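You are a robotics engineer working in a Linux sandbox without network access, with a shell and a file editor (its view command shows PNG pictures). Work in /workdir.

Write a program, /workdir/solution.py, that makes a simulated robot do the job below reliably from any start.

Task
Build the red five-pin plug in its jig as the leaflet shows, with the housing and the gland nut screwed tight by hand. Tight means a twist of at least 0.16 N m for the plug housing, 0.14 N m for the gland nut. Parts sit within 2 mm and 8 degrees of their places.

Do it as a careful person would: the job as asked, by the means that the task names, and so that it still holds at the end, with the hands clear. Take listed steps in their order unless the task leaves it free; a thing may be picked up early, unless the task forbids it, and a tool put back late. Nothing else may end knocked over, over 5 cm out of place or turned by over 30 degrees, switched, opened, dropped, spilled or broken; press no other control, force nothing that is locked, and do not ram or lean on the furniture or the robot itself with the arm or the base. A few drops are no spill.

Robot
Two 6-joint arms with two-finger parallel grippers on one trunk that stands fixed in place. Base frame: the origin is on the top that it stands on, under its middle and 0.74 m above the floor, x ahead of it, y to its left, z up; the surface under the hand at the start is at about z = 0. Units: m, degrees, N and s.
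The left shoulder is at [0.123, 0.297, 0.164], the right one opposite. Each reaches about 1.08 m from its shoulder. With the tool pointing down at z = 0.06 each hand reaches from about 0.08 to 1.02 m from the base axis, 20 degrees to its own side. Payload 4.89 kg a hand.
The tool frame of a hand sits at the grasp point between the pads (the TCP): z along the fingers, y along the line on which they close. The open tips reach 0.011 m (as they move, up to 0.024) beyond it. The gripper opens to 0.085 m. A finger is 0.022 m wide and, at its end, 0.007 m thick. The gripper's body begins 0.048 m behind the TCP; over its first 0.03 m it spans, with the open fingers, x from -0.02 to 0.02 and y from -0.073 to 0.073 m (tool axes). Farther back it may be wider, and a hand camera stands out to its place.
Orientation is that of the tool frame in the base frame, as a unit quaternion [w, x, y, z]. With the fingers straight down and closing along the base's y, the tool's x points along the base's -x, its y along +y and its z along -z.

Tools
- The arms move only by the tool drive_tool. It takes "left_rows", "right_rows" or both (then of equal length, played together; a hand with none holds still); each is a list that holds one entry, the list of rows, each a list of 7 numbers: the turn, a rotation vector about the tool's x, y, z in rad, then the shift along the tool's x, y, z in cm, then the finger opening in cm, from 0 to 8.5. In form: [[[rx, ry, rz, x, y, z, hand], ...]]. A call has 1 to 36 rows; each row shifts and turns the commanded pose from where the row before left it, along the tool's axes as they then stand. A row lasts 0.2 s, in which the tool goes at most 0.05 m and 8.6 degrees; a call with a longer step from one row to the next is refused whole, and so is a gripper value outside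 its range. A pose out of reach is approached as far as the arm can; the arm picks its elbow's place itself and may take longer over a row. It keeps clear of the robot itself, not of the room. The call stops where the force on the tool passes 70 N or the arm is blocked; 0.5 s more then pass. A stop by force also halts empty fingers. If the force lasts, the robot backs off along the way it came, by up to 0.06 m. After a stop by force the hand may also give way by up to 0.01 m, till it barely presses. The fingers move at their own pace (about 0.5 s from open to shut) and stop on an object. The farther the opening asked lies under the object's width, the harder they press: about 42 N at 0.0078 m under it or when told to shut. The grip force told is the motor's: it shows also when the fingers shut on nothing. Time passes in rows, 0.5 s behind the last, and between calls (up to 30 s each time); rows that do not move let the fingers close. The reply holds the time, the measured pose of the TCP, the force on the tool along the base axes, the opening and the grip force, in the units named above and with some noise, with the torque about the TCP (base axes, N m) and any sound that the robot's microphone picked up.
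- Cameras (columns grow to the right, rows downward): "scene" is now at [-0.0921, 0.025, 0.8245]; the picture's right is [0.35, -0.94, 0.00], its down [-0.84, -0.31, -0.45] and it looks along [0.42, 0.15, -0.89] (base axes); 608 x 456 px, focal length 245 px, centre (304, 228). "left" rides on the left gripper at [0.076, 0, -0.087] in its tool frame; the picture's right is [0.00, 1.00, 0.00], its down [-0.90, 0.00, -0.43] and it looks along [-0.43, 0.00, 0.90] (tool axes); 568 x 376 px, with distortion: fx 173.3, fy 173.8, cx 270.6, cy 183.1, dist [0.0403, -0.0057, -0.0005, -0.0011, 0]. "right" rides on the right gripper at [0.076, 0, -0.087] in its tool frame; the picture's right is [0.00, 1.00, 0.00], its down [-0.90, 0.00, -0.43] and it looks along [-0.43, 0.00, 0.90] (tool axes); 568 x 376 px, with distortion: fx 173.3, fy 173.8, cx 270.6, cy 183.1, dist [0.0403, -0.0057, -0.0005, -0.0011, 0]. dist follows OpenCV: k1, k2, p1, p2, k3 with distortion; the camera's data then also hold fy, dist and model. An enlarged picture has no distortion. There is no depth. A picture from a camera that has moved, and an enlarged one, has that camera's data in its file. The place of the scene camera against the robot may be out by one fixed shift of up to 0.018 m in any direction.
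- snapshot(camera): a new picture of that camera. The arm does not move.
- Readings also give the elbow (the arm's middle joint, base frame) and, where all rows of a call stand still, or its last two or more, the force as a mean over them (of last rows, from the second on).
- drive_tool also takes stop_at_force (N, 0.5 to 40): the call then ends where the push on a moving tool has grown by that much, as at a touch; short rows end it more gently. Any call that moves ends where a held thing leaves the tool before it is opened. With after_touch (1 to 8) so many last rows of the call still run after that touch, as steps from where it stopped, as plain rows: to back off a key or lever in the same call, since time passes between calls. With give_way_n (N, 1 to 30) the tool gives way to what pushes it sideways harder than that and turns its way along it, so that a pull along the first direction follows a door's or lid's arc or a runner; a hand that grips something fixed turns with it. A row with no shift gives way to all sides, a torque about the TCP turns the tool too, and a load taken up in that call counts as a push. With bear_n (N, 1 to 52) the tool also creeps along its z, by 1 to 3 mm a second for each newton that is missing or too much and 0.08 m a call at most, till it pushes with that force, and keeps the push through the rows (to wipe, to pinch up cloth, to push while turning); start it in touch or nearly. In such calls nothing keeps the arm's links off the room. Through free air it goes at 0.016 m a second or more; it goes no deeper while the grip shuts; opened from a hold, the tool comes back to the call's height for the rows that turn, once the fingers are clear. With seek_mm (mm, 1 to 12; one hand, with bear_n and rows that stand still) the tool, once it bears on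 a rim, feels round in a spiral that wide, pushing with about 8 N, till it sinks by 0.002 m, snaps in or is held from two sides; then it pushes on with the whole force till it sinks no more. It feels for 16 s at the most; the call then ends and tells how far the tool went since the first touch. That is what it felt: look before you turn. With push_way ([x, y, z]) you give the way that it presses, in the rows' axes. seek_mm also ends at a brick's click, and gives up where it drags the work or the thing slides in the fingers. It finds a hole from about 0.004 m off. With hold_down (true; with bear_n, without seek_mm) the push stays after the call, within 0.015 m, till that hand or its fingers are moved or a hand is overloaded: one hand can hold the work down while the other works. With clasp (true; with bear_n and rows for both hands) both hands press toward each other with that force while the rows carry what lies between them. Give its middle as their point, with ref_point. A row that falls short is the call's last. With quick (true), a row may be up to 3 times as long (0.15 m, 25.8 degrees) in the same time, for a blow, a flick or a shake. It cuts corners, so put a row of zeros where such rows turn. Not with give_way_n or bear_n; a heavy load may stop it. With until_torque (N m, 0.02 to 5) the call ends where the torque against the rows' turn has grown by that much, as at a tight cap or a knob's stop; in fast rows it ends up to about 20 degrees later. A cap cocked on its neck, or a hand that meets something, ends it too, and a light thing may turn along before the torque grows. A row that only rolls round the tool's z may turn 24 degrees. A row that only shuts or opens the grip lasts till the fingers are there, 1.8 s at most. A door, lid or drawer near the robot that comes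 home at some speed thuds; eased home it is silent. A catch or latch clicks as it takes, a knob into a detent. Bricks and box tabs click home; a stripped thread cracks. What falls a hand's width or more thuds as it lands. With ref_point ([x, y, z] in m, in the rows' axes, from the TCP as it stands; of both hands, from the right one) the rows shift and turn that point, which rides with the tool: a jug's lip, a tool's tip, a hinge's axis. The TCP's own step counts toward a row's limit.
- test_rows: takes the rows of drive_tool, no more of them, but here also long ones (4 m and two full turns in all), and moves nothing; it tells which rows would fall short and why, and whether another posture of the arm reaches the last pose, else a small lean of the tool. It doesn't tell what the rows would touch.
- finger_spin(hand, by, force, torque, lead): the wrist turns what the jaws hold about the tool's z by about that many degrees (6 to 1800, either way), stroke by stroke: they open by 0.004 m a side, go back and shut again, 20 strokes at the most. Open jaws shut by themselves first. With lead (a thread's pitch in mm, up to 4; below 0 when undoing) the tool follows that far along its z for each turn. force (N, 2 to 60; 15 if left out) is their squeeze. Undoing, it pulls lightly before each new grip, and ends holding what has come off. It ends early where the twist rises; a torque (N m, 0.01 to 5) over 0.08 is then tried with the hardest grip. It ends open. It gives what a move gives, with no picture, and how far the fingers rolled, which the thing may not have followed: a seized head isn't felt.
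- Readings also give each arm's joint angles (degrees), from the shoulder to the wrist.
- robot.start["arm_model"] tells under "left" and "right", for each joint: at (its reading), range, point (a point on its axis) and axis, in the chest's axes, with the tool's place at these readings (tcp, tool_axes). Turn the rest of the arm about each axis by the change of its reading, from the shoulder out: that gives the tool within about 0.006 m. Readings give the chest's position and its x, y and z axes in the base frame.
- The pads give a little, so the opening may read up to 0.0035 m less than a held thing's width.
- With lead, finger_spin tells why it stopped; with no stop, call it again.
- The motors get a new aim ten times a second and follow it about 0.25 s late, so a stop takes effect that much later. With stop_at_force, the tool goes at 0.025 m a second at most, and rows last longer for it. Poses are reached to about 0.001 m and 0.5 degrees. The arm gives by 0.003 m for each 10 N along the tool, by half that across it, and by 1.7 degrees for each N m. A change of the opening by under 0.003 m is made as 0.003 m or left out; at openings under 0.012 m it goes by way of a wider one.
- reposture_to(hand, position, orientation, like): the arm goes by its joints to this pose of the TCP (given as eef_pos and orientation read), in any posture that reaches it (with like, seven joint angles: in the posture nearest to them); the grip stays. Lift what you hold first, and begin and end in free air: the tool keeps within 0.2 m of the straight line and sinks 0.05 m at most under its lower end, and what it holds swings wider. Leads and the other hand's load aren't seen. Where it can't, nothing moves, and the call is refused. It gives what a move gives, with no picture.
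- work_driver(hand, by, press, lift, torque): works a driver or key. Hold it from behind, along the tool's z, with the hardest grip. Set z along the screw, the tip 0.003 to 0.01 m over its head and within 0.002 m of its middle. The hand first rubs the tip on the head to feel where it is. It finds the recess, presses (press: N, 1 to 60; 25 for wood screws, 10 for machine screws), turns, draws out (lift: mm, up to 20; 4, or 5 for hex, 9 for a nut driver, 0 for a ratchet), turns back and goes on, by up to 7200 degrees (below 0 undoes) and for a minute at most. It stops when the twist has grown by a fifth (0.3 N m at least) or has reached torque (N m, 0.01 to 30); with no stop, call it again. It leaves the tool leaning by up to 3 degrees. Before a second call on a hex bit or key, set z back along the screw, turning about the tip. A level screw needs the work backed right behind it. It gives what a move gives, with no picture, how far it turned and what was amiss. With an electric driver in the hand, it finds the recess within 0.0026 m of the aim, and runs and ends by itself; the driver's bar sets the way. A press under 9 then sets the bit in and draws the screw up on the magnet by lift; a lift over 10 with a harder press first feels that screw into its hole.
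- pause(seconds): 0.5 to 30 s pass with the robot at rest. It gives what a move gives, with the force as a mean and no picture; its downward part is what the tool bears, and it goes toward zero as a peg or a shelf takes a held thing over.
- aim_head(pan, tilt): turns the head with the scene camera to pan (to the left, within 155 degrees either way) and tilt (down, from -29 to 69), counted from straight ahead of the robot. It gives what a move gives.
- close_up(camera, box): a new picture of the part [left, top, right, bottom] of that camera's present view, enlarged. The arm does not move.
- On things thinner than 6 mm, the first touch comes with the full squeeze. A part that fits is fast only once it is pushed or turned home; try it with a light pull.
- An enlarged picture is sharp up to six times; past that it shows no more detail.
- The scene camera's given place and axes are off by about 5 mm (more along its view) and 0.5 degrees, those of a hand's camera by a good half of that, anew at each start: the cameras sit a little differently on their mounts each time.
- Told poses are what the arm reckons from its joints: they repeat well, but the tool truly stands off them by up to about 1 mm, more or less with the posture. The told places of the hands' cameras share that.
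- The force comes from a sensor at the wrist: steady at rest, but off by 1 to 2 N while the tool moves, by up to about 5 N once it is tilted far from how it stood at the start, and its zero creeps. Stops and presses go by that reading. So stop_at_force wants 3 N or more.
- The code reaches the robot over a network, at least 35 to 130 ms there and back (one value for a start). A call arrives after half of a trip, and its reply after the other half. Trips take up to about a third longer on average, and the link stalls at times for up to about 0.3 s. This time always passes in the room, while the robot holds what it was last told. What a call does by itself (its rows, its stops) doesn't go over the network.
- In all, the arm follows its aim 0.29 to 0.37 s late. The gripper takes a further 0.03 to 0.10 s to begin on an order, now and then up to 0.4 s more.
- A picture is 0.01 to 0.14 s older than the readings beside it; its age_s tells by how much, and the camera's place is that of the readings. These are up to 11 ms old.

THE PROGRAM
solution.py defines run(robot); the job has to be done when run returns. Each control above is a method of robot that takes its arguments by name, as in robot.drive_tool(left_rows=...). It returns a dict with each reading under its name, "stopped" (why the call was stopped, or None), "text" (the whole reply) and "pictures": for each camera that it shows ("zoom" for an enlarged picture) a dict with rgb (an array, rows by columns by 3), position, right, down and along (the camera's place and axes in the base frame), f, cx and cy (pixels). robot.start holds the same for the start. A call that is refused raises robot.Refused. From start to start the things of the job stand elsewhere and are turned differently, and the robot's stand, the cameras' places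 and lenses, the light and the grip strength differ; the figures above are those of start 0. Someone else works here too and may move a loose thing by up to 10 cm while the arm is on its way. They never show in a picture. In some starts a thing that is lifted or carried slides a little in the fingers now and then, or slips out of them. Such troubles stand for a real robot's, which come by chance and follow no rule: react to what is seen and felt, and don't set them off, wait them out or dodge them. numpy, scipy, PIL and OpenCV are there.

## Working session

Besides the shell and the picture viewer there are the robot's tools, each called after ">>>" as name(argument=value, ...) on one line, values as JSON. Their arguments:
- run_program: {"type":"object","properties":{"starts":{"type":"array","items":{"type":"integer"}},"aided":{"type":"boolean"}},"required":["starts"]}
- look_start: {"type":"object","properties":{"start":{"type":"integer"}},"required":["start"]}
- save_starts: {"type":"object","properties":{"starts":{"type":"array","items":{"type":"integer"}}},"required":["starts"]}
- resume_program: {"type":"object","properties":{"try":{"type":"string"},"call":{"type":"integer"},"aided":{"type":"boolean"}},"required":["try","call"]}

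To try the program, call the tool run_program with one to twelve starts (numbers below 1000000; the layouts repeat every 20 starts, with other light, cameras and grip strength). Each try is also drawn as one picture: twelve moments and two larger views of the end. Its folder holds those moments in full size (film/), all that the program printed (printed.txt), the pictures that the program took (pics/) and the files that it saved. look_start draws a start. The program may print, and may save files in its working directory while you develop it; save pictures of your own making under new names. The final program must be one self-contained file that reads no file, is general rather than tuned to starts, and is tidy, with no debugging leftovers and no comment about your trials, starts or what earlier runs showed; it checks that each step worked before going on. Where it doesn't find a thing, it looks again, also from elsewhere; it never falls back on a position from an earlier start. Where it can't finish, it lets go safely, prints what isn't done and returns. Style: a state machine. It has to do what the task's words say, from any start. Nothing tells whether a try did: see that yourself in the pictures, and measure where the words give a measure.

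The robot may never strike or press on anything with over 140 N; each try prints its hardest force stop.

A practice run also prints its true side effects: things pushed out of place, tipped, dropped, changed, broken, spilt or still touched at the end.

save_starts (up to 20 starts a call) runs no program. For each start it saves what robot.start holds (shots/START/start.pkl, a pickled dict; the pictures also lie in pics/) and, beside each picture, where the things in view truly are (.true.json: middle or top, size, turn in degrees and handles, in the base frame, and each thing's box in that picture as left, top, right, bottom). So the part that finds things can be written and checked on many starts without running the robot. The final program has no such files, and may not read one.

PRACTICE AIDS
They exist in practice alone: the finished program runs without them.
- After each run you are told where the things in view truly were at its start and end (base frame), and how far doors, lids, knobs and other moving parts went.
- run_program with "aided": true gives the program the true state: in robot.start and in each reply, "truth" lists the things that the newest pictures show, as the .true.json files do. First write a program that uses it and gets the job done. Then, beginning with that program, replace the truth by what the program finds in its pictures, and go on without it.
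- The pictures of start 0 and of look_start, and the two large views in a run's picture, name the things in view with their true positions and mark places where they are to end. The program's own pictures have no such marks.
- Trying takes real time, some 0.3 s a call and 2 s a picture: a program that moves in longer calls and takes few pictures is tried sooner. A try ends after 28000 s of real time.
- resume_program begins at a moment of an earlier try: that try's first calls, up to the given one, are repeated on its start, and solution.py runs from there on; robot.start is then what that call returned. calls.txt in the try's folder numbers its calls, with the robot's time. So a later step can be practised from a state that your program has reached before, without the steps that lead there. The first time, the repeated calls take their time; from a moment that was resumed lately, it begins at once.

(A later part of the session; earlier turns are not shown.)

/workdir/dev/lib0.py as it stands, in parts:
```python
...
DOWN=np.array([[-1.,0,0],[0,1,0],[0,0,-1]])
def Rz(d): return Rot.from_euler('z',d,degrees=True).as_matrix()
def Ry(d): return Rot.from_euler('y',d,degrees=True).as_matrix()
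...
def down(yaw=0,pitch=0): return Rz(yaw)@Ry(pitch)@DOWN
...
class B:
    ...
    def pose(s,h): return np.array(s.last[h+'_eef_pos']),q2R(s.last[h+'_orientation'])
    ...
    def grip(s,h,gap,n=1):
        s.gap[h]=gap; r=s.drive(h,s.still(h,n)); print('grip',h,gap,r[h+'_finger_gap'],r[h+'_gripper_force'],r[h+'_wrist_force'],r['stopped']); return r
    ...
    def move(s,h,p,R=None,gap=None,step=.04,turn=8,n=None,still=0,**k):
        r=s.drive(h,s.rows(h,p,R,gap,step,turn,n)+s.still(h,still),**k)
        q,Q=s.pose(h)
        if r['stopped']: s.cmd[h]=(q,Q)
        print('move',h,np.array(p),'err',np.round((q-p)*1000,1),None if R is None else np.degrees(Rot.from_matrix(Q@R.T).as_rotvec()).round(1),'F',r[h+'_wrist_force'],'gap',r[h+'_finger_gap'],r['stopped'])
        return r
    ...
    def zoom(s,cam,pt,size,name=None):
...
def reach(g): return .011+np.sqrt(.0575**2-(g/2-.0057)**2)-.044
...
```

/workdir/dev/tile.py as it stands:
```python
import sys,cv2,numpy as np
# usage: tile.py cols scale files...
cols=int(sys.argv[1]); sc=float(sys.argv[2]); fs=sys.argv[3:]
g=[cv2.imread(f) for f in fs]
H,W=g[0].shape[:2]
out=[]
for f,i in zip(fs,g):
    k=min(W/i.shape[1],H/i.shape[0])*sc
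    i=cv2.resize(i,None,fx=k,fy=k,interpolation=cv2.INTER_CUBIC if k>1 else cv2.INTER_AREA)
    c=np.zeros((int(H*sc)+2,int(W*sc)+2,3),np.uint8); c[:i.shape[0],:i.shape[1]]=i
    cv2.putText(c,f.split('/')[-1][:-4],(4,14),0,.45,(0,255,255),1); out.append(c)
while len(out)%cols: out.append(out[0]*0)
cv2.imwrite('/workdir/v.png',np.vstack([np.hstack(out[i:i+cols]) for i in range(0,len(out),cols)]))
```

```bash
cd /workdir/runs/007_start2; grep -v "^move" printed.txt; grep ^move printed.txt | cut -d'r' -f2- | sed 's/.*err//; s/F .*gap//' | awk 'NR%5==0' ; python3 ../../dev/tile.py 3 1 {shroud,housing,nut,gasket}_{own,side,under}.png
```

```text
[-39.8, -20.3, 0.0, 140.6, 35.6, 39.9, -175.5]
grip left 0.0 0.0561 27.5 [0.4, 0.6, 0.8] None
grip left 0.07200000000000001 0.0719 0.1 [-0.1, 0.8, 0.5] None
grip left 0 0.0568 27.2 [-0.4, 1.1, 0.3] None
grip left 0.07300000000000001 0.0737 0.0 [0.5, 0.7, -0.2] None
grip left 0 0.0356 27.9 [-0.1, 0.8, 0.7] None
grip left 0.053 0.0528 0.1 [-0.1, 0.7, 0.3] None
grip left 0.054 0.0543 0.2 [-0.4, 1.8, 0.2] None
grip left 0.07300000000000001 0.0733 0.1 [-0.5, 2.0, 0.0] None
[-39.6, -20.1, 0.0, 140.6, 35.8, 39.8, -175.8]
grip right 0 0.0 21.9 [0.9, 0.4, 0.1] None
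grip right 0.061 0.0616 0.0 [-0.1, -0.6, 0.4] None
grip right 0.019 0.0187 0.0 [0.7, 0.5, 0.0] None
grip right 0.037000000000000005 0.0367 0.1 [0.8, 0.3, -0.1] None
grip right 0.025 0.0249 0.0 [0.5, 0.1, 0.6] None
grip right 0.043 0.0436 0.0 [0.2, 0.2, 0.4] None
grip right 0 0.0 22.8 [-0.2, 0.5, -0.5] None
grip right 0.027 0.0268 0.1 [0.1, -0.2, 0.4] None
grip right 0 0.0 22.6 [1.0, 0.5, 0.3] None
grip right 0.025 0.0249 0.0 [-0.4, 0.1, 0.0] None
r [-0.1  0.4 -0.4] [0.1 0.1 0. ]  0.0851 None
r [-0.4 -0.2 -0.1] [-0.1  0.2 -0. ]  0.0561 None
r [-0.3 -0.2 -0.3] [ 0.2 -0.1 -0.1]  0.0561 None
r [-0.2 -0.1 -0.1] [-0.1 -0.  -0.2]  0.0568 None
r [-0.2  0.1 -0.5] [-0.   0.1 -0.2]  0.0568 None
r [-0.3 -0.1 -0.3] [-0.  -0.1 -0.1]  0.0356 None
r [-0.4 -0.5 -0.3] [ 0.1 -0.   0.1]  0.0356 None
r [-0.1 -0.2 -0.1] [ 0.1  0.1 -0.2]  0.0539 None
r [0.1 0.3 0.3] [ 0.2 -0.3  0.1]  0.0539 None
r [-0.5 -0.1 -0.3] [-0.3  0.  -0.1]  0.0733 None
 [ -1.8 -17.4  -1.2] [-3.5  0.4  0.2]  0.0612 None
r [-0.2  3.2 -0.2] [3.7 0.2 0.1]  0.0851 None
 [ -1.6 -17.    3.4] [-3.5  0.4  0.2]  0.0367 None
r [-0.4  3.3 -0.1] [3.8 0.2 0.1]  0.0851 None
 [ -1.3 -17.2   6.8] [-3.5  0.4  0.2]  0.0436 None
r [0.2 3.3 0.2] [3.8 0.2 0.2]  0.0851 None
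 [ -0.8 -14.3  -1.5] [-3.6  0.3  0. ]  0.0264 None
r [-0.4  2.7  0.3] [ 3.8  0.2 -0.1]  0.0851 None
 [ -1.5 -14.3  -5.6] [-3.6  0.4  0.3]  0.024 None
r [-0.3  3.3  0. ] [ 3.8  0.2 -0.1]  0.0851 None
r [0.5 3.7 6.5] [ 3.7  0.2 -0.1]  0.0851 None
```

View /workdir/v.png

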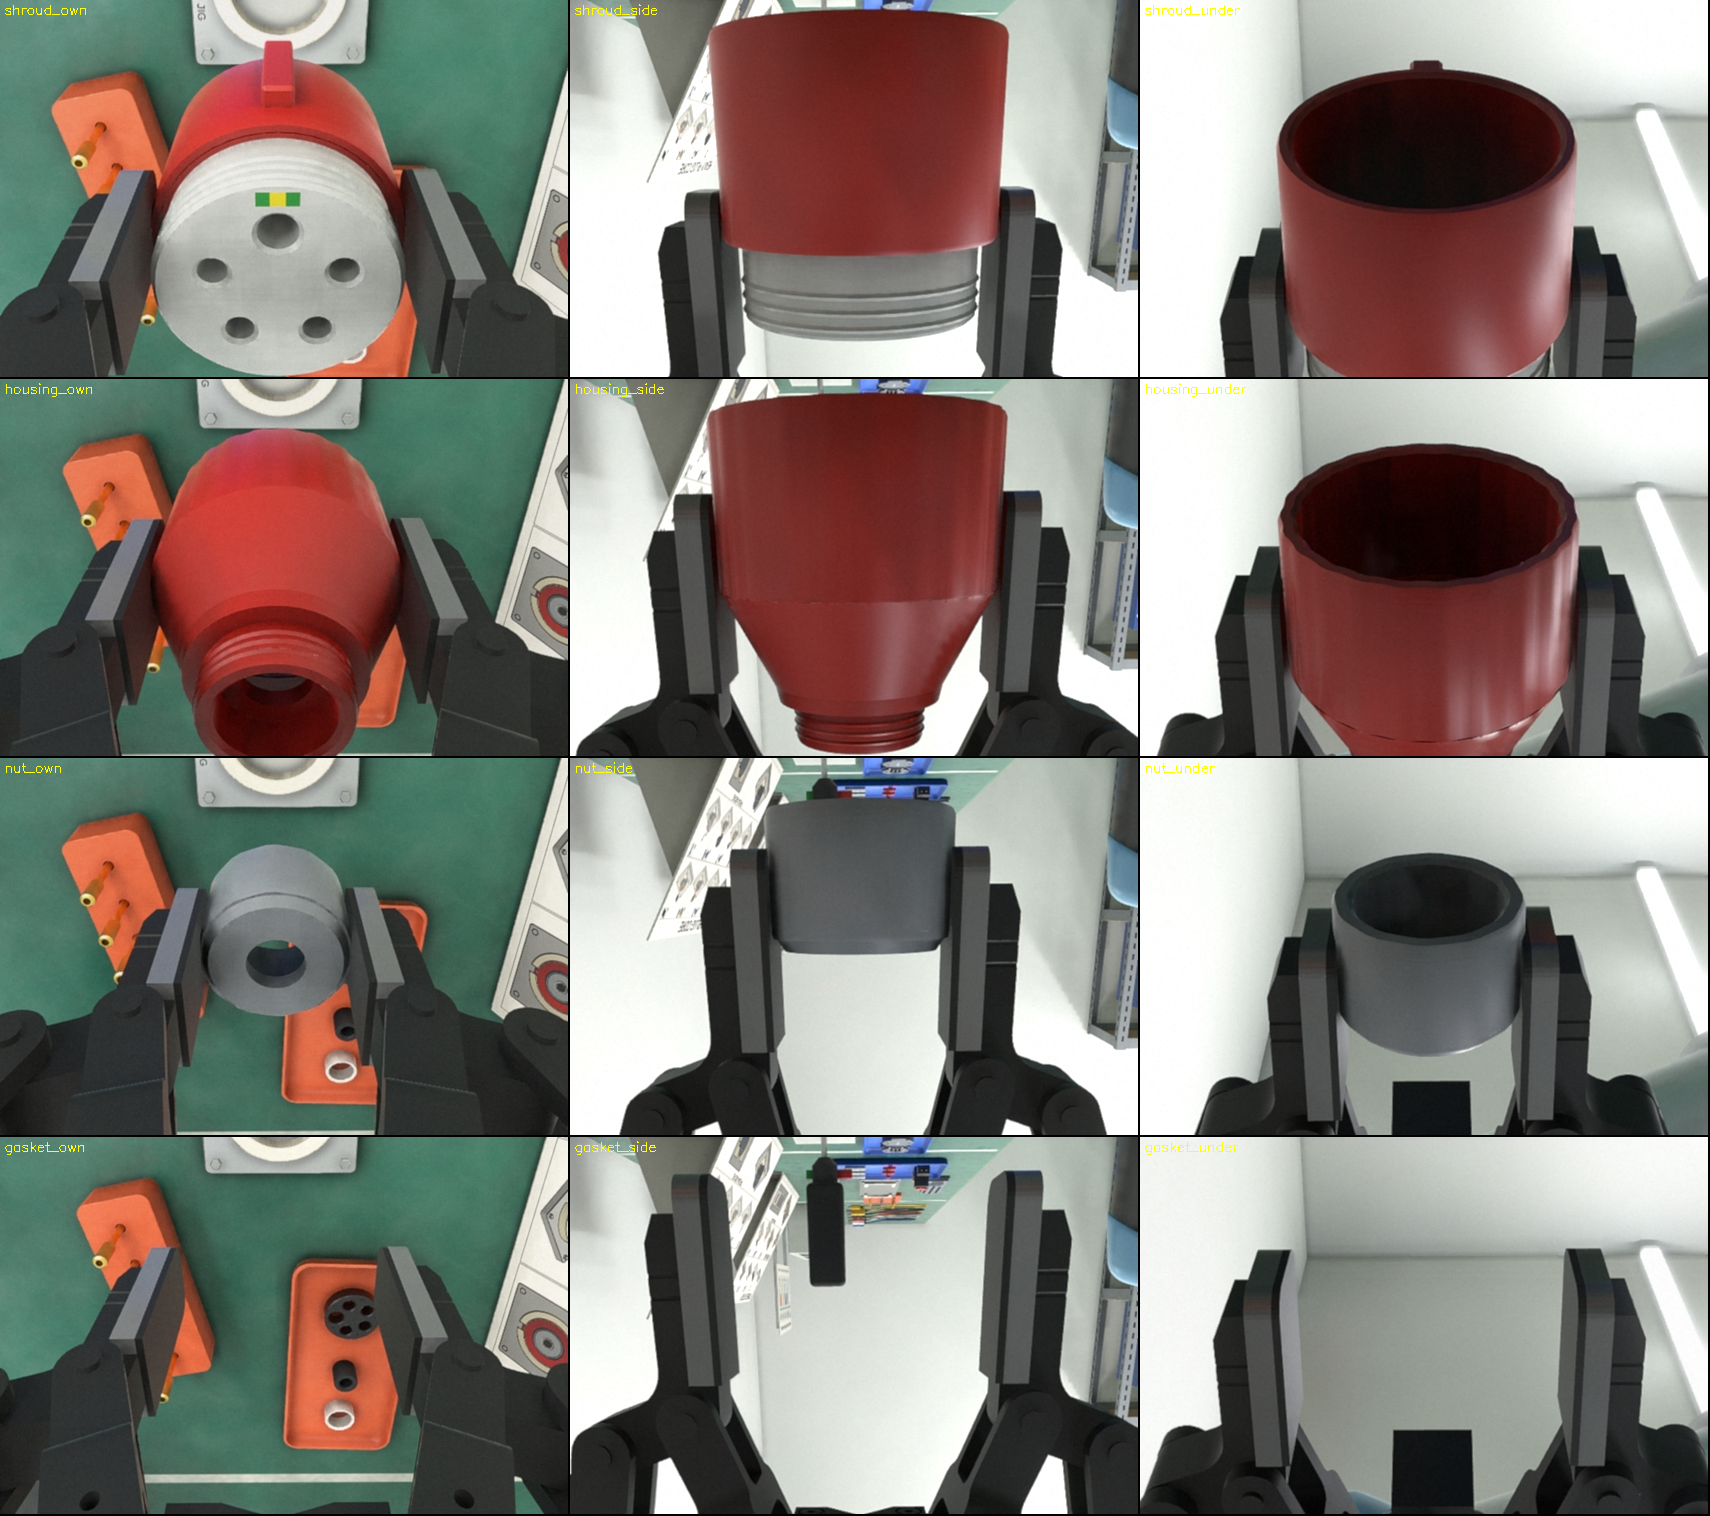

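```bash
cd /workdir/dev; python3 - <<'E'
import pickle,glob,numpy as np
from scipy.spatial.transform import Rotation as Rot
np.set_printoptions(precision=5,suppress=True,linewidth=150)
for h in('left','right'):
    T=[];W=[]
    for f in glob.glob('../runs/004_start2/cal_%s*.pkl'%h):
        p=pickle.load(open(f,'rb')); A=np.array([p['right'],p['down'],p['along']])
        T.append(p['R'].T@(p['position']-p['tcp'])); W.append(A@p['R'])
    print(h,np.mean(T,0),np.std(T,0)); print(np.mean(W,0), np.degrees(np.arctan2(-np.mean(W,0)[2,0],np.mean(W,0)[2,2])))
    T=[];W=[]
    for s in range(20):
        d=pickle.load(open(f'../shots/{s}/start.pkl','rb')); p=d['pictures'][h]; A=np.array([p['right'],p['down'],p['along']])
        m=d['arm_model'][h]
        T.append(np.diag([-1,1,-1])@(p['position']-d[h+'_eef_pos'])); W.append(A@np.diag([-1,1,-1]))
    print(np.mean(T,0),np.std(T,0), np.std(W,0).ravel(),np.degrees(np.arctan2(-np.mean(W,0)[2,0],np.mean(W,0)[2,2])))
E
python3 - <<'E'
import cv2,numpy as np
a=cv2.imread('/workdir/runs/004_start2/cal_left3.png'); b=cv2.imread('/workdir/runs/004_start2/cal_left8.png'); c=cv2.imread('/workdir/runs/007_start2/gasket_pre.png'); d=cv2.imread('/workdir/runs/003_start2/shroud_0.png')
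z=lambda i,x,y:cv2.resize(i[y:y+140,x:x+200],None,fx=3,fy=3,interpolation=cv2.INTER_CUBIC)
cv2.imwrite('/workdir/v.png',np.vstack([np.hstack([z(a,270,90),z(b,200,30)]),np.hstack([cv2.resize(c,(600,420)),z(d,190,90)])]))
E
```

```text
left [ 0.07611  0.00025 -0.0862 ] [0.00045 0.00033 0.00016]
[[ 0.00059  1.       0.00049]
 [-0.90293  0.00075 -0.42983]
 [-0.4298  -0.00022  0.90291]] 25.455043868320402
[ 0.07647 -0.00007 -0.08627] [0.00058 0.00055 0.00018] [0.00144 0.      0.00109 0.00042 0.00147 0.00087 0.00087 0.00108 0.00042] 25.466510439814098
right [ 0.07683 -0.00005 -0.08626] [0.00053 0.00076 0.00019]
[[ 0.00156  1.00001  0.00031]
 [-0.9029   0.00158 -0.42987]
 [-0.42985  0.00039  0.9029 ]] 25.457885753739305
[ 0.07625  0.00008 -0.08622] [0.00081 0.00074 0.00019] [0.00135 0.      0.00223 0.0005  0.0016  0.00106 0.00106 0.00205 0.00051] 25.508276504583097
```

View /workdir/v.png

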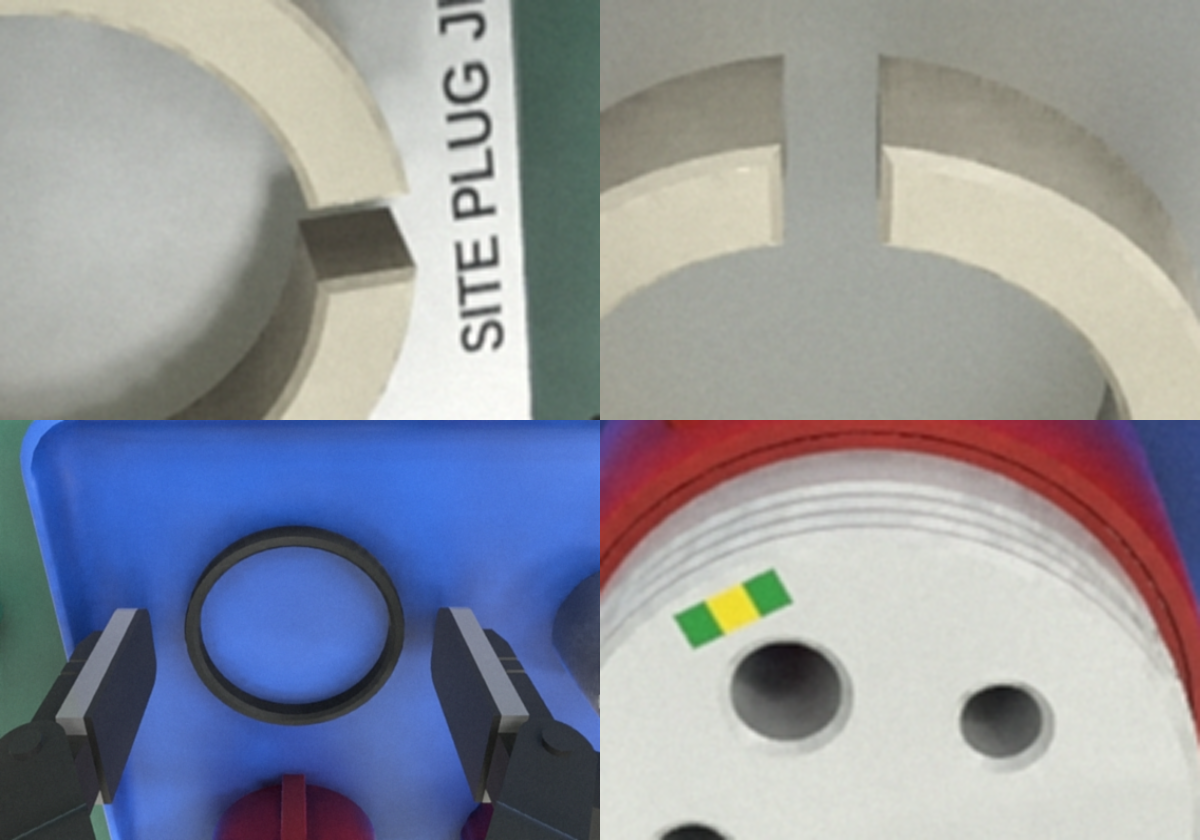

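```bash
cd /workdir/dev; python3 - <<'E'
import pickle,glob,numpy as np
from scipy.spatial.transform import Rotation as Rot
np.set_printoptions(precision=2,suppress=True,linewidth=150)
a=np.radians(25.46); M=np.array([[0,1,0],[-np.cos(a),0,-np.sin(a)],[-np.sin(a),0,np.cos(a)]])
def show(p,tcp,R0):
    A=np.array([p['right'],p['down'],p['along']]); R=Rot.from_matrix(A.T@M).as_matrix()
    t=R.T@(p['position']-tcp)
    print(t*1000, 'base',R@(t-[.076,0,-.0863])*1000, np.degrees(Rot.from_matrix(R@R0.T).as_rotvec()), tcp)
for h in('left','right'):
    for f in sorted(glob.glob('../runs/004_start2/cal_%s*.pkl'%h)):
        p=pickle.load(open(f,'rb')); show(p,p['tcp'],p['R'])
    for s in range(8):
        d=pickle.load(open(f'../shots/{s}/start.pkl','rb')); p=d['pictures'][h]; q=d[h+'_orientation']
        show(p,np.array(d[h+'_eef_pos']),Rot.from_quat([*q[1:],q[0]]).as_matrix())
E
```

```text
[ 75.9    0.28 -86.26] base [ 0.1   0.28 -0.04] [0.03 0.03 0.1 ] [0.36 0.   0.07]
[ 75.89   0.32 -86.36] base [0.11 0.32 0.06] [-0.07  0.03  0.09] [ 0.3  -0.    0.07]
[ 75.8    0.42 -86.26] base [ 0.2   0.43 -0.04] [-0.11  0.03  0.09] [0.33 0.   0.13]
[ 75.84  -0.37 -86.31] base [0.39 0.1  0.01] [ 0.02  0.03 -0.06] [0.3  0.   0.07]
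[ 76.04  -0.31 -86.13] base [ 0.3  -0.09 -0.17] [ 0.03  0.03 -0.06] [0.31 0.06 0.07]
[ 76.54   0.47 -86.3 ] base [ 0.37  0.61 -0.  ] [-0.02 -0.01  0.05] [ 0.3  -0.    0.07]
[ 76.41   0.68 -86.13] base [ 0.6   0.52 -0.17] [-0.16 -0.01 -0.07] [ 0.31 -0.06  0.07]
[ 76.99   0.21 -86.11] base [ 0.89  0.48 -0.19] [0.01 0.02 0.09] [ 0.3  -0.    0.07]
[ 76.2    0.37 -85.85] base [ 0.01  0.36 -0.49] [-0.04  0.08 -0.  ] [ 0.3  -0.    0.08]
[ 75.6    0.4  -86.25] base [ 0.36  0.4  -0.18] [-0.1   0.09  0.13] [ 0.3  -0.    0.08]
[ 75.67  -0.1  -86.02] base [ 0.33 -0.1  -0.28] [-0.05 -0.02 -0.02] [0.48 0.49 0.33]
[ 76.54   0.63 -86.06] base [-0.55  0.63 -0.24] [0.06 0.03 0.04] [0.55 0.1  0.27]
[ 75.78   0.38 -86.32] base [0.22 0.38 0.02] [-0.07 -0.01  0.07] [0.63 0.03 0.28]
[ 75.81  -0.17 -86.68] base [ 0.19 -0.17  0.38] [ 0.1  -0.06 -0.05] [0.51 0.22 0.31]
[ 76.2   -0.63 -86.02] base [-0.2  -0.63 -0.28] [0.08 0.06 0.11] [0.5  0.26 0.28]
[ 76.83  -0.41 -86.48] base [-0.83 -0.41  0.18] [-0.    0.02 -0.06] [0.57 0.46 0.28]
[ 75.82  -0.7  -86.38] base [ 0.18 -0.7   0.08] [-0.01  0.01  0.02] [0.56 0.04 0.32]
[ 76.12  -0.68 -86.28] base [-0.12 -0.68 -0.02] [-0.    0.01  0.02] [0.55 0.1  0.28]
[ 77.26   0.13 -86.18] base [-1.26  0.13 -0.12] [-0.08  0.01  0.09] [0.36 0.   0.07]
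[ 77.48   0.37 -86.32] base [-1.48  0.37  0.02] [-0.06 -0.01  0.08] [ 0.3  -0.    0.07]
[ 77.29   0.36 -86.21] base [-1.29  0.36 -0.09] [-0.05 -0.01  0.07] [0.33 0.   0.13]
[ 76.62   1.03 -86.4 ] base [-1.13 -0.43  0.1 ] [-0.06  0.06  0.08] [ 0.3  -0.    0.07]
[ 76.48   1.15 -86.07] base [-1.21 -0.28 -0.23] [-0.01  0.07  0.04] [0.31 0.06 0.07]
[ 76.52  -0.9  -86.42] base [-0.97  0.35  0.12] [-0.02  0.01  0.14] [0.3  0.   0.07]
[ 76.52  -1.17 -86.16] base [-1.24  0.31 -0.14] [-0.05  0.02  0.17] [ 0.31 -0.06  0.07]
[ 75.67  -0.73 -86.59] base [-0.75  0.28  0.29] [-0.07  0.    0.1 ] [ 0.31 -0.04  0.07]
[ 77.41   0.11 -86.4 ] base [-1.32  0.11 -0.51] [-0.05  0.03  0.05] [ 0.3  -0.    0.08]
[ 77.11   0.1  -85.85] base [-1.2   0.1  -0.05] [-0.05  0.02  0.09] [ 0.3  -0.    0.08]
[ 77.31   0.72 -86.29] base [-1.31  0.72 -0.01] [-0.01  0.   -0.04] [ 0.56 -0.01  0.31]
[ 77.13  -0.59 -86.16] base [-1.13 -0.59 -0.14] [ 0.05 -0.04 -0.01] [ 0.48 -0.42  0.32]
[ 77.21   0.08 -86.48] base [-1.21  0.08  0.18] [0.02 0.05 0.1 ] [ 0.65 -0.43  0.3 ]
[ 76.19   0.88 -86.59] base [-0.19  0.88  0.3 ] [ 0.01 -0.07  0.  ] [ 0.53 -0.19  0.34]
[ 75.86   1.32 -86.14] base [ 0.14  1.32 -0.16] [ 0.12 -0.03  0.03] [ 0.53 -0.19  0.25]
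[ 75.37  -0.48 -86.21] base [ 0.63 -0.48 -0.09] [ 0.02  0.03 -0.03] [ 0.55 -0.1   0.29]
[ 75.99   0.75 -86.32] base [0.01 0.75 0.02] [-0.11  0.06 -0.06] [ 0.55 -0.41  0.26]
[ 75.55   0.63 -86.26] base [ 0.45  0.63 -0.04] [0.05 0.03 0.05] [ 0.5  -0.46  0.33]
```

```bash
cd /workdir/dev; cat > vis0.py <<'E'
import numpy as np, cv2, pickle
from scipy.spatial.transform import Rotation as Rot
from scipy.optimize import least_squares
np.set_printoptions(precision=3,suppress=True,linewidth=150)
a=np.radians(25.46); M=np.array([[0,1,0],[-np.cos(a),0,-np.sin(a)],[-np.sin(a),0,np.cos(a)]])
def rv(w): return Rot.from_rotvec(w).as_matrix()
class View:
    def __init__(s,f,src='tcp'):
        p=pickle.load(open(f,'rb')); s.p=p; s.rgb=p['rgb']; s.f=p['f']; s.c=np.array([p['cx'],p['cy']])
        s.img=cv2.GaussianBlur(p['rgb'].astype(np.float32),(0,0),.7)
        A=np.array([p['right'],p['down'],p['along']]); s.R=Rot.from_matrix(A.T@M).as_matrix()
        s.t=p['tcp']*1000 if src=='tcp' else p['position']*1000-s.R@[76,0,-86.3]
        s.fix(np.zeros(6))
    def fix(s,x):
        s.A=M@rv(np.radians(x[3:6])).T@s.R.T; s.C=s.t+s.R@(np.array([76,0,-86.3])+x[:3])
    def proj(s,P):
        v=(P-s.C)@s.A.T; return s.f*v[...,:2]/v[...,2:]+s.c-.5
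    def onz(s,uv,z):
        d=np.c_[(np.atleast_2d(uv)+.5-s.c)/s.f,np.ones(len(np.atleast_2d(uv)))]@s.A
        return s.C+d*((z-s.C[2])/d[:,2])[:,None]
    def edge(s,P,T,w):
        u=s.proj(P); t=s.proj(P+.01*T)-u; t/=np.linalg.norm(t,axis=1)[:,None]; n=np.c_[t[:,1],-t[:,0]]
        k=np.arange(-w-1,w+1.01,.5); pr=0
        for o in(-1,0,1):
            g=(u[:,None]+k[None,:,None]*n[:,None]+o*t[:,None]).astype(np.float32)
            pr=pr+cv2.remap(s.img,g[...,0],g[...,1],cv2.INTER_CUBIC)/3
        G=np.linalg.norm(pr[:,2:]-pr[:,:-2],axis=2); k=k[1:-1]
        j=np.argmax(G[:,1:-1],1)+1; i=np.arange(len(u)); a,b,c=G[i,j-1],G[i,j],G[i,j+1]
        ok=(b>=a)&(b>=c)&(b>3)&(u>w+3).all(1)&(u<np.array(s.rgb.shape[1::-1])-w-3).all(1)
        d=k[j]+.25*(a-c)/np.minimum(a-2*b+c,-1e-6)
        return u+d[:,None]*n,n,b,ok
    def rect(s,c,z,half,px=.1):
        g=np.arange(-half,half,px); X,Y=np.meshgrid(c[0]-g,c[1]-g,indexing='ij')
        u=s.proj(np.dstack([X,Y,X*0+z])).astype(np.float32)
        return cv2.remap(s.rgb,u[...,0],u[...,1],cv2.INTER_CUBIC)
def circ(c,r,z,th): return np.c_[c[0]+r*np.cos(th),c[1]+r*np.sin(th),0*th+z],np.c_[-np.sin(th),np.cos(th),0*th]
def draw(v,Ps,sc=2):
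    im=cv2.resize(v.rgb,None,fx=sc,fy=sc,interpolation=cv2.INTER_CUBIC)
    for P in Ps:
        for u in (v.proj(P)+.5)*sc-.5: cv2.circle(im,(int(u[0]*16),int(u[1]*16)),10,(255,0,255),-1,cv2.LINE_AA,4)
    return im[:,:,::-1]
E
cat > cal1.py <<'E'
from vis0 import *
import sys
# rough: ring top centroid by colour, to initialise
for h in ('left','right'):
  for src in ('tcp','cam'):
    V=[View(f'../runs/004_start2/cal_{h}{k}.pkl',src) for k in range(10)]
    obs=[]
    for v in V:
        f=cv2.GaussianBlur(v.rgb.astype(np.float32),(0,0),1.5); y=(f[...,0]+f[...,1])/2-f[...,2]
        m=((y>16)&(f[...,0]>150)).astype(np.uint8); m=cv2.morphologyEx(m,cv2.MORPH_OPEN,np.ones((5,5)))
        n,l,st,_=cv2.connectedComponentsWithStats(m); m=l==1+np.argmax(st[1:,4])
        yy,xx=np.nonzero(m); obs.append(np.c_[xx,yy][::40])
    def res(x):
        r=[]
        for v,o in zip(V,obs):
            v.fix(x[:6]); P=v.onz(o,x[8]); r.append(np.hypot(*(P[:,:2]-x[6:8]).T)-x[9])
        return np.r_[np.concatenate(r),x[:3]*.5,x[3:6]*5]
    x=least_squares(res,np.r_[np.zeros(6),300,0,22,33]).x
    x=np.r_[x[:9],x[9]-4.7,x[9]+4.7]
    for w in (12,8,5,3,2,2):
        O=[]
        for v in V:
            v.fix(x[:6]); th=np.radians(np.arange(-168,169,3.)); o=[]
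            for q in (0,1):
                P,T=circ(x[6:8],x[9+q],x[8],th); d=v.C-P; face=(d[:,0]*np.cos(th)+d[:,1]*np.sin(th))*(1 if q else -1)
                u,n,b,ok=v.edge(P,T,w); ok&=True; o.append((th[ok],u[ok],n[ok]))
            O.append(o)
        def res(x,sp=False):
            r=[]
            for v,o in zip(V,O):
                v.fix(x[:6]); r.append(np.concatenate([((v.proj(circ(x[6:8],x[9+q],x[8],th)[0])-u)*n).sum(1) for q,(th,u,n) in enumerate(o)]))
            return r if sp else np.r_[np.concatenate(r),x[:3]*.3,x[3:6]*3]
        x=least_squares(res,x,loss='soft_l1',f_scale=.5).x
    print(h,src,x,[np.median(abs(r)).round(2).item() for r in res(x,True)])
    if src=='tcp':
        th=np.radians(np.arange(-168,169,3.))
        cv2.imwrite(f'/tmp/{h}.png',np.hstack([draw(V[k],[circ(x[6:8],x[9+q],x[8],th)[0] for q in(0,1)])[:,200:900] for k in(3,8)]))
cv2.imwrite('../v.png',cv2.imread('/tmp/left.png'))
E
python3 cal1.py
```

```text
left tcp [  0.843   0.305  -3.33   -0.48    0.012   0.106 300.057  -0.096  25.473  28.476  37.908] [0.36, 0.18, 0.39, 0.38, 0.48, 0.33, 0.43, 0.46, 0.34, 0.4]
left cam [  0.369   0.345  -2.86   -0.424   0.086   0.08  300.524   0.198  24.747  28.484  37.902] [0.45, 0.31, 0.39, 0.26, 0.52, 0.44, 0.56, 0.39, 0.3, 0.3]
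right tcp [ -0.646   0.272   3.709   0.179   0.006  -0.032 299.927   0.282  25.625  28.497  37.907] [0.58, 0.37, 0.43, 0.26, 0.49, 0.35, 0.46, 0.38, 0.51, 0.41]
right cam [ -1.028   0.683   4.061   0.345   0.047   0.045 298.843   0.335  25.164  28.492  37.934] [0.47, 0.34, 0.29, 0.37, 0.35, 0.62, 0.45, 0.48, 0.38, 0.44]
```

View /workdir/v.png

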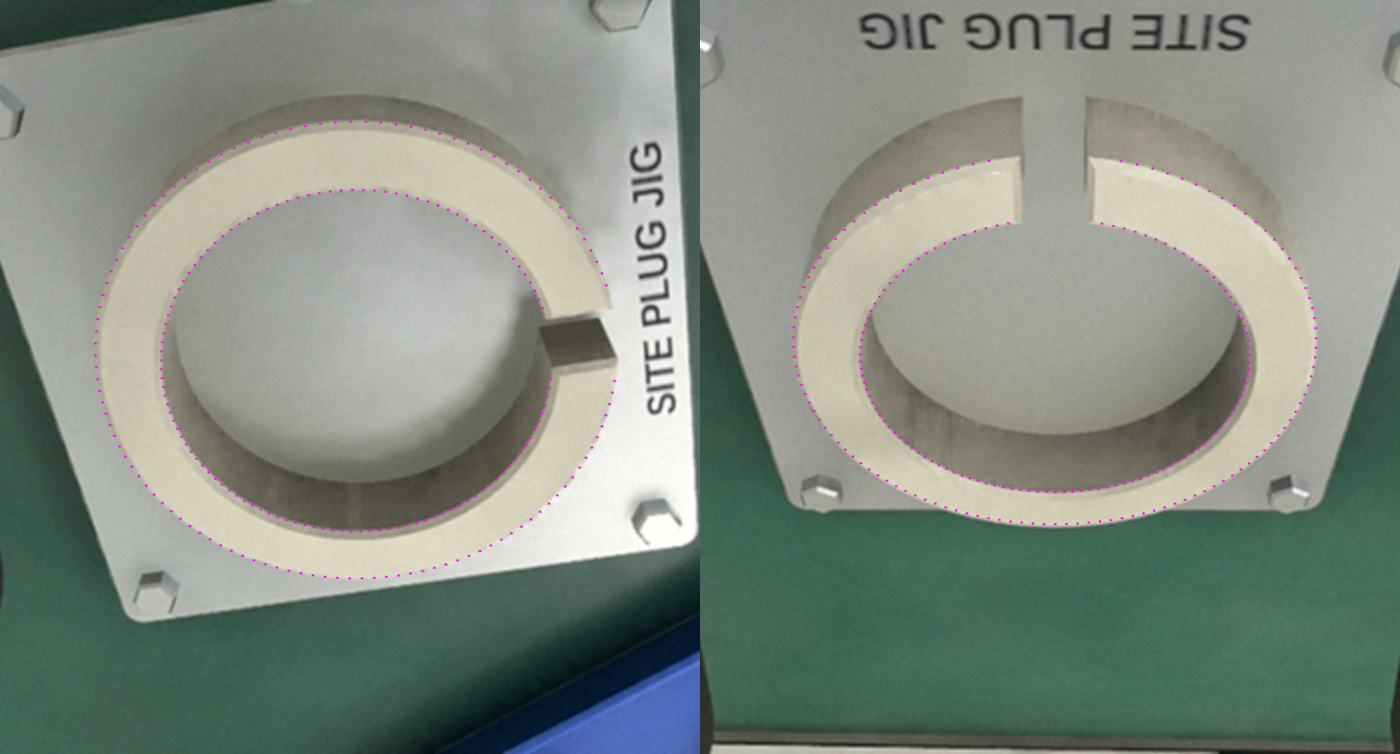

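```bash
cd /workdir/dev; python3 - <<'E'
s=open('lib0.py').read()
s=s.replace("if r['stopped']: s.cmd[h]=(q,Q)","if r['stopped'] or np.abs(q-p).max()>.0015 or Rot.from_matrix(Q@s.cmd[h][1].T).magnitude()>.015: s.cmd[h]=(q,Q); print('REBASE',r['text'][:200])")
open('lib0.py','w').write(s)
E
cat > e6.py <<'E'
def run(robot):
    b=B(robot)
    for h in('left','right'):
        p,R=b.pose(h); r=b.move(h,[p[0],p[1],.38],down())
    b.move('left',[.3,.3,.38],down()); b.move('right',[.3,-.3,.38],down())
    h='left'; xy=[.218,.124]; yaw=27
    b.move(h,[*xy,.15],down(yaw),gap=.072)
    b.move(h,[*xy,.04],down(yaw),step=.02,still=1)
    b.move(h,[*xy,.015],down(yaw),step=.002,stop_at_force=4)
    z=b.pose(h)[0][2]; print('touch z',z,'reach',reach(.072), b.last['text'])
    z=z+reach(.05)-reach(.072)+.001
    b.move(h,[*xy,z],down(yaw),still=2)
    for g in (.060,.057,.054,.051,.048):
        b.grip(h,g); b.zoom(h,[*xy,.007],.08,'g_%d'%(g*1000))
    b.move(h,[*xy,z+.03],down(yaw),step=.01); b.zoom(h,[*xy,.037],.08,'g_up')
    b.move(h,[*xy,z],down(yaw),step=.01); b.grip(h,.072); b.zoom(h,[*xy,.007],.08,'g_back')
    b.move(h,[*xy,.15],down(yaw))
    P=np.array([.3,0,.2])
    jobs={'right':[('ret',[.358,-.177],.008,.045,0,90),('seal',[.355,-.242],.014,.021,.018,90),('ring',[.354,-.294],.009,.027,.024,90),('thick',[.202,-.145],.060,.011,0,90+12),('thin',[.189,-.086],.060,.009,0,90+12)]}
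    for h,o,sg in (('right','left',-1),):
        b.move(h,[.3,.25*sg,.25],down())
        b.move(o,[.3,-.3*sg,.25],down(90*sg))
        Ro=Rz(80*sg)@Ry(-90)@DOWN
        b.move(o,[.3,-.2*sg,.25],Ro,gap=.085)
        print(b.last[o+'_joint angles'])
        for name,xy,ztip,w,g,yaw in jobs[h]:
            z=ztip+reach(w)
            b.move(h,[*xy,.15],down(yaw),gap=min(.085,w+.016))
            b.move(h,[*xy,z],down(yaw),step=.02,still=1)
            b.zoom(h,[*xy,ztip],w*1.5+.02,name+'_pre')
            b.grip(h,g)
            b.move(h,[*xy,.15],down(yaw),step=.02)
            b.move(h,P+[0,0,z],down(-90*sg),still=2)
            pin=name[0]=='t'
            b.zoom(h,P+[0,0,.045 if pin else .012],.07,name+'_own')
            b.move(o,P+[-.01,-.05*sg,.076+(.038 if pin else .012)],Ro,still=2)
            b.zoom(o,P+[0,0,.038 if pin else .012],.08 if pin else .04,name+'_side')
            b.move(o,P+[-.01,-.05*sg,.076-.08],Ro,still=2)
            b.zoom(o,P+[0,0,.02 if pin else .008],.04,name+'_under')
            b.move(o,[.3,-.2*sg,.25],Ro)
            b.move(h,[*xy,.15],down(yaw))
            b.move(h,[*xy,z+.0003],down(yaw),step=.01,still=1,stop_at_force=6)
            b.grip(h,min(.085,w+.016))
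            b.move(h,[*xy,.15],down(yaw),step=.02)
E
cat lib0.py e6.py > ../solution.py
```

```text
(no output)
```

>>> run_program(starts=[2])

```text
start 2: the program ran to its end; ended at 164 s after 107 calls; force stops 0; side effects: none; picture: runs/008_start2/film.png
truly, at the start (base frame, m): plug shroud middle [0.292, 0.161, 0.031], turned -63.0 degrees; pin retainer middle [0.358, -0.177, 0.01], turned -92.0 degrees; gasket middle [0.218, 0.124, 0.007], turned -63.0 degrees; cable seal middle [0.355, -0.242, 0.013], turned -92.0 degrees; clamp ring middle [0.354, -0.294, 0.01], turned -92.0 degrees; thick earth pin middle [0.202, -0.145, 0.038], turned -78.0 degrees; plug housing middle [0.253, 0.236, 0.036], turned -63.0 degrees; gland nut middle [0.178, 0.202, 0.017], turned -63.0 degrees; five-pin plug leaflet middle [0.579, -0.029, 0.133], turned -92.0 degrees; tower leaflet middle [0.614, -0.78, 0.133], turned -90.0 degrees
truly, at the end (base frame, m): plug shroud middle [0.292, 0.161, 0.031], turned -63.0 degrees; pin retainer middle [0.359, -0.177, 0.01], turned -92.0 degrees; gasket middle [0.218, 0.124, 0.007], turned -63.0 degrees; thick earth pin middle [0.202, -0.145, 0.038], turned -78.0 degrees; thin pin middle [0.189, -0.086, 0.038], turned -78.0 degrees; thin pin middle [0.195, -0.115, 0.038], turned -78.0 degrees; thin pin middle [0.208, -0.174, 0.038], turned -78.0 degrees; thin pin middle [0.215, -0.203, 0.038], turned -78.0 degrees; plug housing middle [0.253, 0.236, 0.036], turned -63.0 degrees; gland nut middle [0.178, 0.202, 0.017], turned -63.0 degrees; pin holder middle [0.202, -0.145, 0.014], turned -78.0 degrees; housing tray middle [0.236, 0.181, 0.007], turned -63.0 degrees; gland tray middle [0.356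, -0.232, 0.007], turned -92.0 degrees; five-pin plug leaflet middle [0.579, -0.029, 0.133], turned -92.0 degrees
ght 0 0.0112 27.5 [0.8, 0.3, 0.5] None
move right [ 0.202 -0.145  0.15 ] err [-1.  -0.1 -0.2] [ 0.  -0.2  0.1] F [0.2, 0.3, -0.9] gap 0.0112 None
move right [0.3    0.     0.2845] err [-0.6  0.2 -0.2] [-0.1  0.1 -0.2] F [0.9, 0.7, -0.7] gap 0.0112 None
move left [0.29  0.05  0.314] err [-0.9  0.7  0.2] [-0.7 -0.   0. ] F [-0.2, 3.2, -1.0] gap 0.0851 None
move left [0.29  0.05  0.196] err [-0.6  0.7  0.3] [-0.7 -0.   0. ] F [-0.1, 2.3, -0.6] gap 0.0851 None
REBASE time_s: 133.6
left_eef_pos: [0.2986, 0.1709, 0.2403]
left_orientation: [0.528, 0.457, 0.557, -0.449]
left_wrist_force: [0.0, 1.3, -1.2]
left_torque: [-0.3, -0.11, 0.0]
left_finger_gap: 0.0851
left_gri
move left [0.3  0.2  0.25] err [ -1.4 -29.1  -9.7] [2.  1.4 0.3] F [0.0, 1.3, -1.2] gap 0.0851 None
move right [ 0.202 -0.145  0.15 ] err [-0.4 -0.1 -0.4] [0.1 0.2 0.2] F [0.7, 0.5, 0.2] gap 0.0112 None
move right [ 0.202  -0.145   0.0848] err [-0.3  0.5 -0.1] [ 0.2 -0.3  0.2] F [0.8, 0.2, 1.1] gap 0.0112 None
grip right 0.027 0.0268 0.0 [0.9, 0.5, 1.4] None
move right [ 0.202 -0.145  0.15 ] err [-0.7  0.   0.1] [ 0.2 -0.3  0.2] F [0.3, 0.1, -0.5] gap 0.0268 None
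move right [ 0.189 -0.086  0.15 ] err [-0.8  0.6 -0.4] [ 0.  -0.3  0.2] F [1.6, 0.5, 0.3] gap 0.024 None
move right [ 0.189  -0.086   0.0845] err [-0.9 -0.1 -0.4] [ 0.  -0.2  0.2] F [1.1, 0.9, 0.6] gap 0.024 None
grip right 0 0.0088 27.9 [1.2, 0.5, 1.0] None
move right [ 0.189 -0.086  0.15 ] err [-0.8 -0.2  0.2] [ 0.  -0.2  0.2] F [0.4, 0.6, -0.2] gap 0.0088 None
move right [0.3    0.     0.2845] err [-0.2  0.3 -0.3] [-0.1 -0.2  0. ] F [0.5, 0.4, 0.0] gap 0.0088 None
move left [0.29  0.05  0.314] err [-0.1  0.8  0.4] [-0.6  0.1 -0.1] F [-1.1, 2.9, -1.7] gap 0.0851 None
move left [0.29  0.05  0.196] err [-0.8 -0.2  0.8] [-0.8  0.1 -0.3] F [-0.1, 2.5, -0.6] gap 0.0851 None
REBASE time_s: 155.7
left_eef_pos: [0.2994, 0.1698, 0.2394]
left_orientation: [0.527, 0.458, 0.555, -0.453]
left_wrist_force: [-0.5, 2.4, -0.9]
left_torque: [-0.29, -0.12, 0.04]
left_finger_gap: 0.0851
left_
move left [0.3  0.2  0.25] err [ -0.6 -30.2 -10.6] [ 1.8  1.5 -0.2] F [-0.5, 2.4, -0.9] gap 0.0851 None
move right [ 0.189 -0.086  0.15 ] err [-0.3  0.3 -0.1] [ 0.  -0.2  0. ] F [0.9, 0.6, 0.5] gap 0.0088 None
move right [ 0.189  -0.086   0.0848] err [-0.2  0.4 -0.2] [ 0.1 -0.1  0.2] F [0.7, 0.9, 0.0] gap 0.0088 None
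grip right 0.025 0.0255 0.1 [0.6, 0.8, 0.1] None
move right [ 0.189 -0.086  0.15 ] err [-0.4  0.5  0. ] [ 0.  -0.2  0.1] F [1.2, 0.5, -1.3] gap 0.0255 None
```

```bash
cd /workdir/runs/008_start2; grep -v "^move" printed.txt | grep -v "^right_\|^chest\|^head" | cut -c1-220 | head -50; python3 ../../dev/tile.py 4 .8 g_57.png g_54.png g_48.png g_up.png {ret,seal,ring,thin}_own.png {ret,seal,ring,thin}_side.png {ret,seal,ring,thin}_under.png
```

```text
REBASE time_s: 16.1
left_eef_pos: [0.2181, 0.1237, 0.0195]
left_orientation: [0.0, -0.234, 0.972, 0.001]
left_wrist_force: [0.4, 1.4, 0.9]
left_torque: [-0.2, 0.09, 0.01]
left_finger_gap: 0.0724
left_gripper
touch z 0.0195 reach 0.015868803955079572 time_s: 16.1
left_eef_pos: [0.2181, 0.1237, 0.0195]
left_orientation: [0.0, -0.234, 0.972, 0.001]
left_wrist_force: [0.4, 1.4, 0.9]
left_torque: [-0.2, 0.09, 0.01]
left_finger_gap: 0.0724
left_gripper_force: 0.1
left_joint angles: [38.4, -1.0, 0.0, 147.6, 146.4, 90.0, 65.5]
left_elbow: [0.0499, 0.419, 0.5889]
left joints allow a turn about the tool's z of: [240.0, -110.0]
stopped in row 13 (left hand): the force on the tool changed by as much as was asked; the commanded pose now lies on the row's line, as far along as the tool got
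grip left 0.06 0.0605 0.1 [0.5, 0.9, -0.5] None
grip left 0.057 0.0572 0.1 [0.0, 0.8, -0.5] None
grip left 0.054 0.0557 0.1 [0.5, 1.0, -0.1] None
grip left 0.051 0.0519 0.8 [-0.2, 0.7, -0.1] None
grip left 0.048 0.0484 0.8 [-0.2, 0.8, -0.3] None
REBASE time_s: 27.8
left_eef_pos: [0.2181, 0.1237, 0.0311]
left_orientation: [-0.001, -0.233, 0.972, -0.001]
left_wrist_force: [-2.4, 2.0, 16.4]
left_torque: [0.02, 0.1, 0.01]
left_finger_gap: 0.0493
left_gr
grip left 0.072 0.0728 0.0 [-0.2, 0.4, -0.3] None
REBASE time_s: 31.2
left_eef_pos: [0.2168, 0.1249, 0.1444]
left_orientation: [0.001, -0.234, 0.972, -0.001]
left_wrist_force: [0.4, 0.7, -0.7]
left_torque: [-0.1, 0.08, -0.01]
left_finger_gap: 0.0728
left_gr
REBASE time_s: 39.7
left_eef_pos: [0.3016, 0.2024, 0.2505]
left_orientation: [0.522, 0.471, 0.558, -0.442]
left_wrist_force: [-0.1, 2.8, -0.9]
left_torque: [-0.28, -0.09, -0.02]
left_finger_gap: 0.0851
left_
[-47.4, -30.4, 0.0, 145.3, 31.0, 37.9, -175.2]
grip right 0 0.0451 28.3 [0.8, 0.7, 0.9] None
REBASE time_s: 53.5
left_eef_pos: [0.2924, 0.0823, 0.2799]
left_orientation: [0.54, 0.456, 0.544, -0.452]
```

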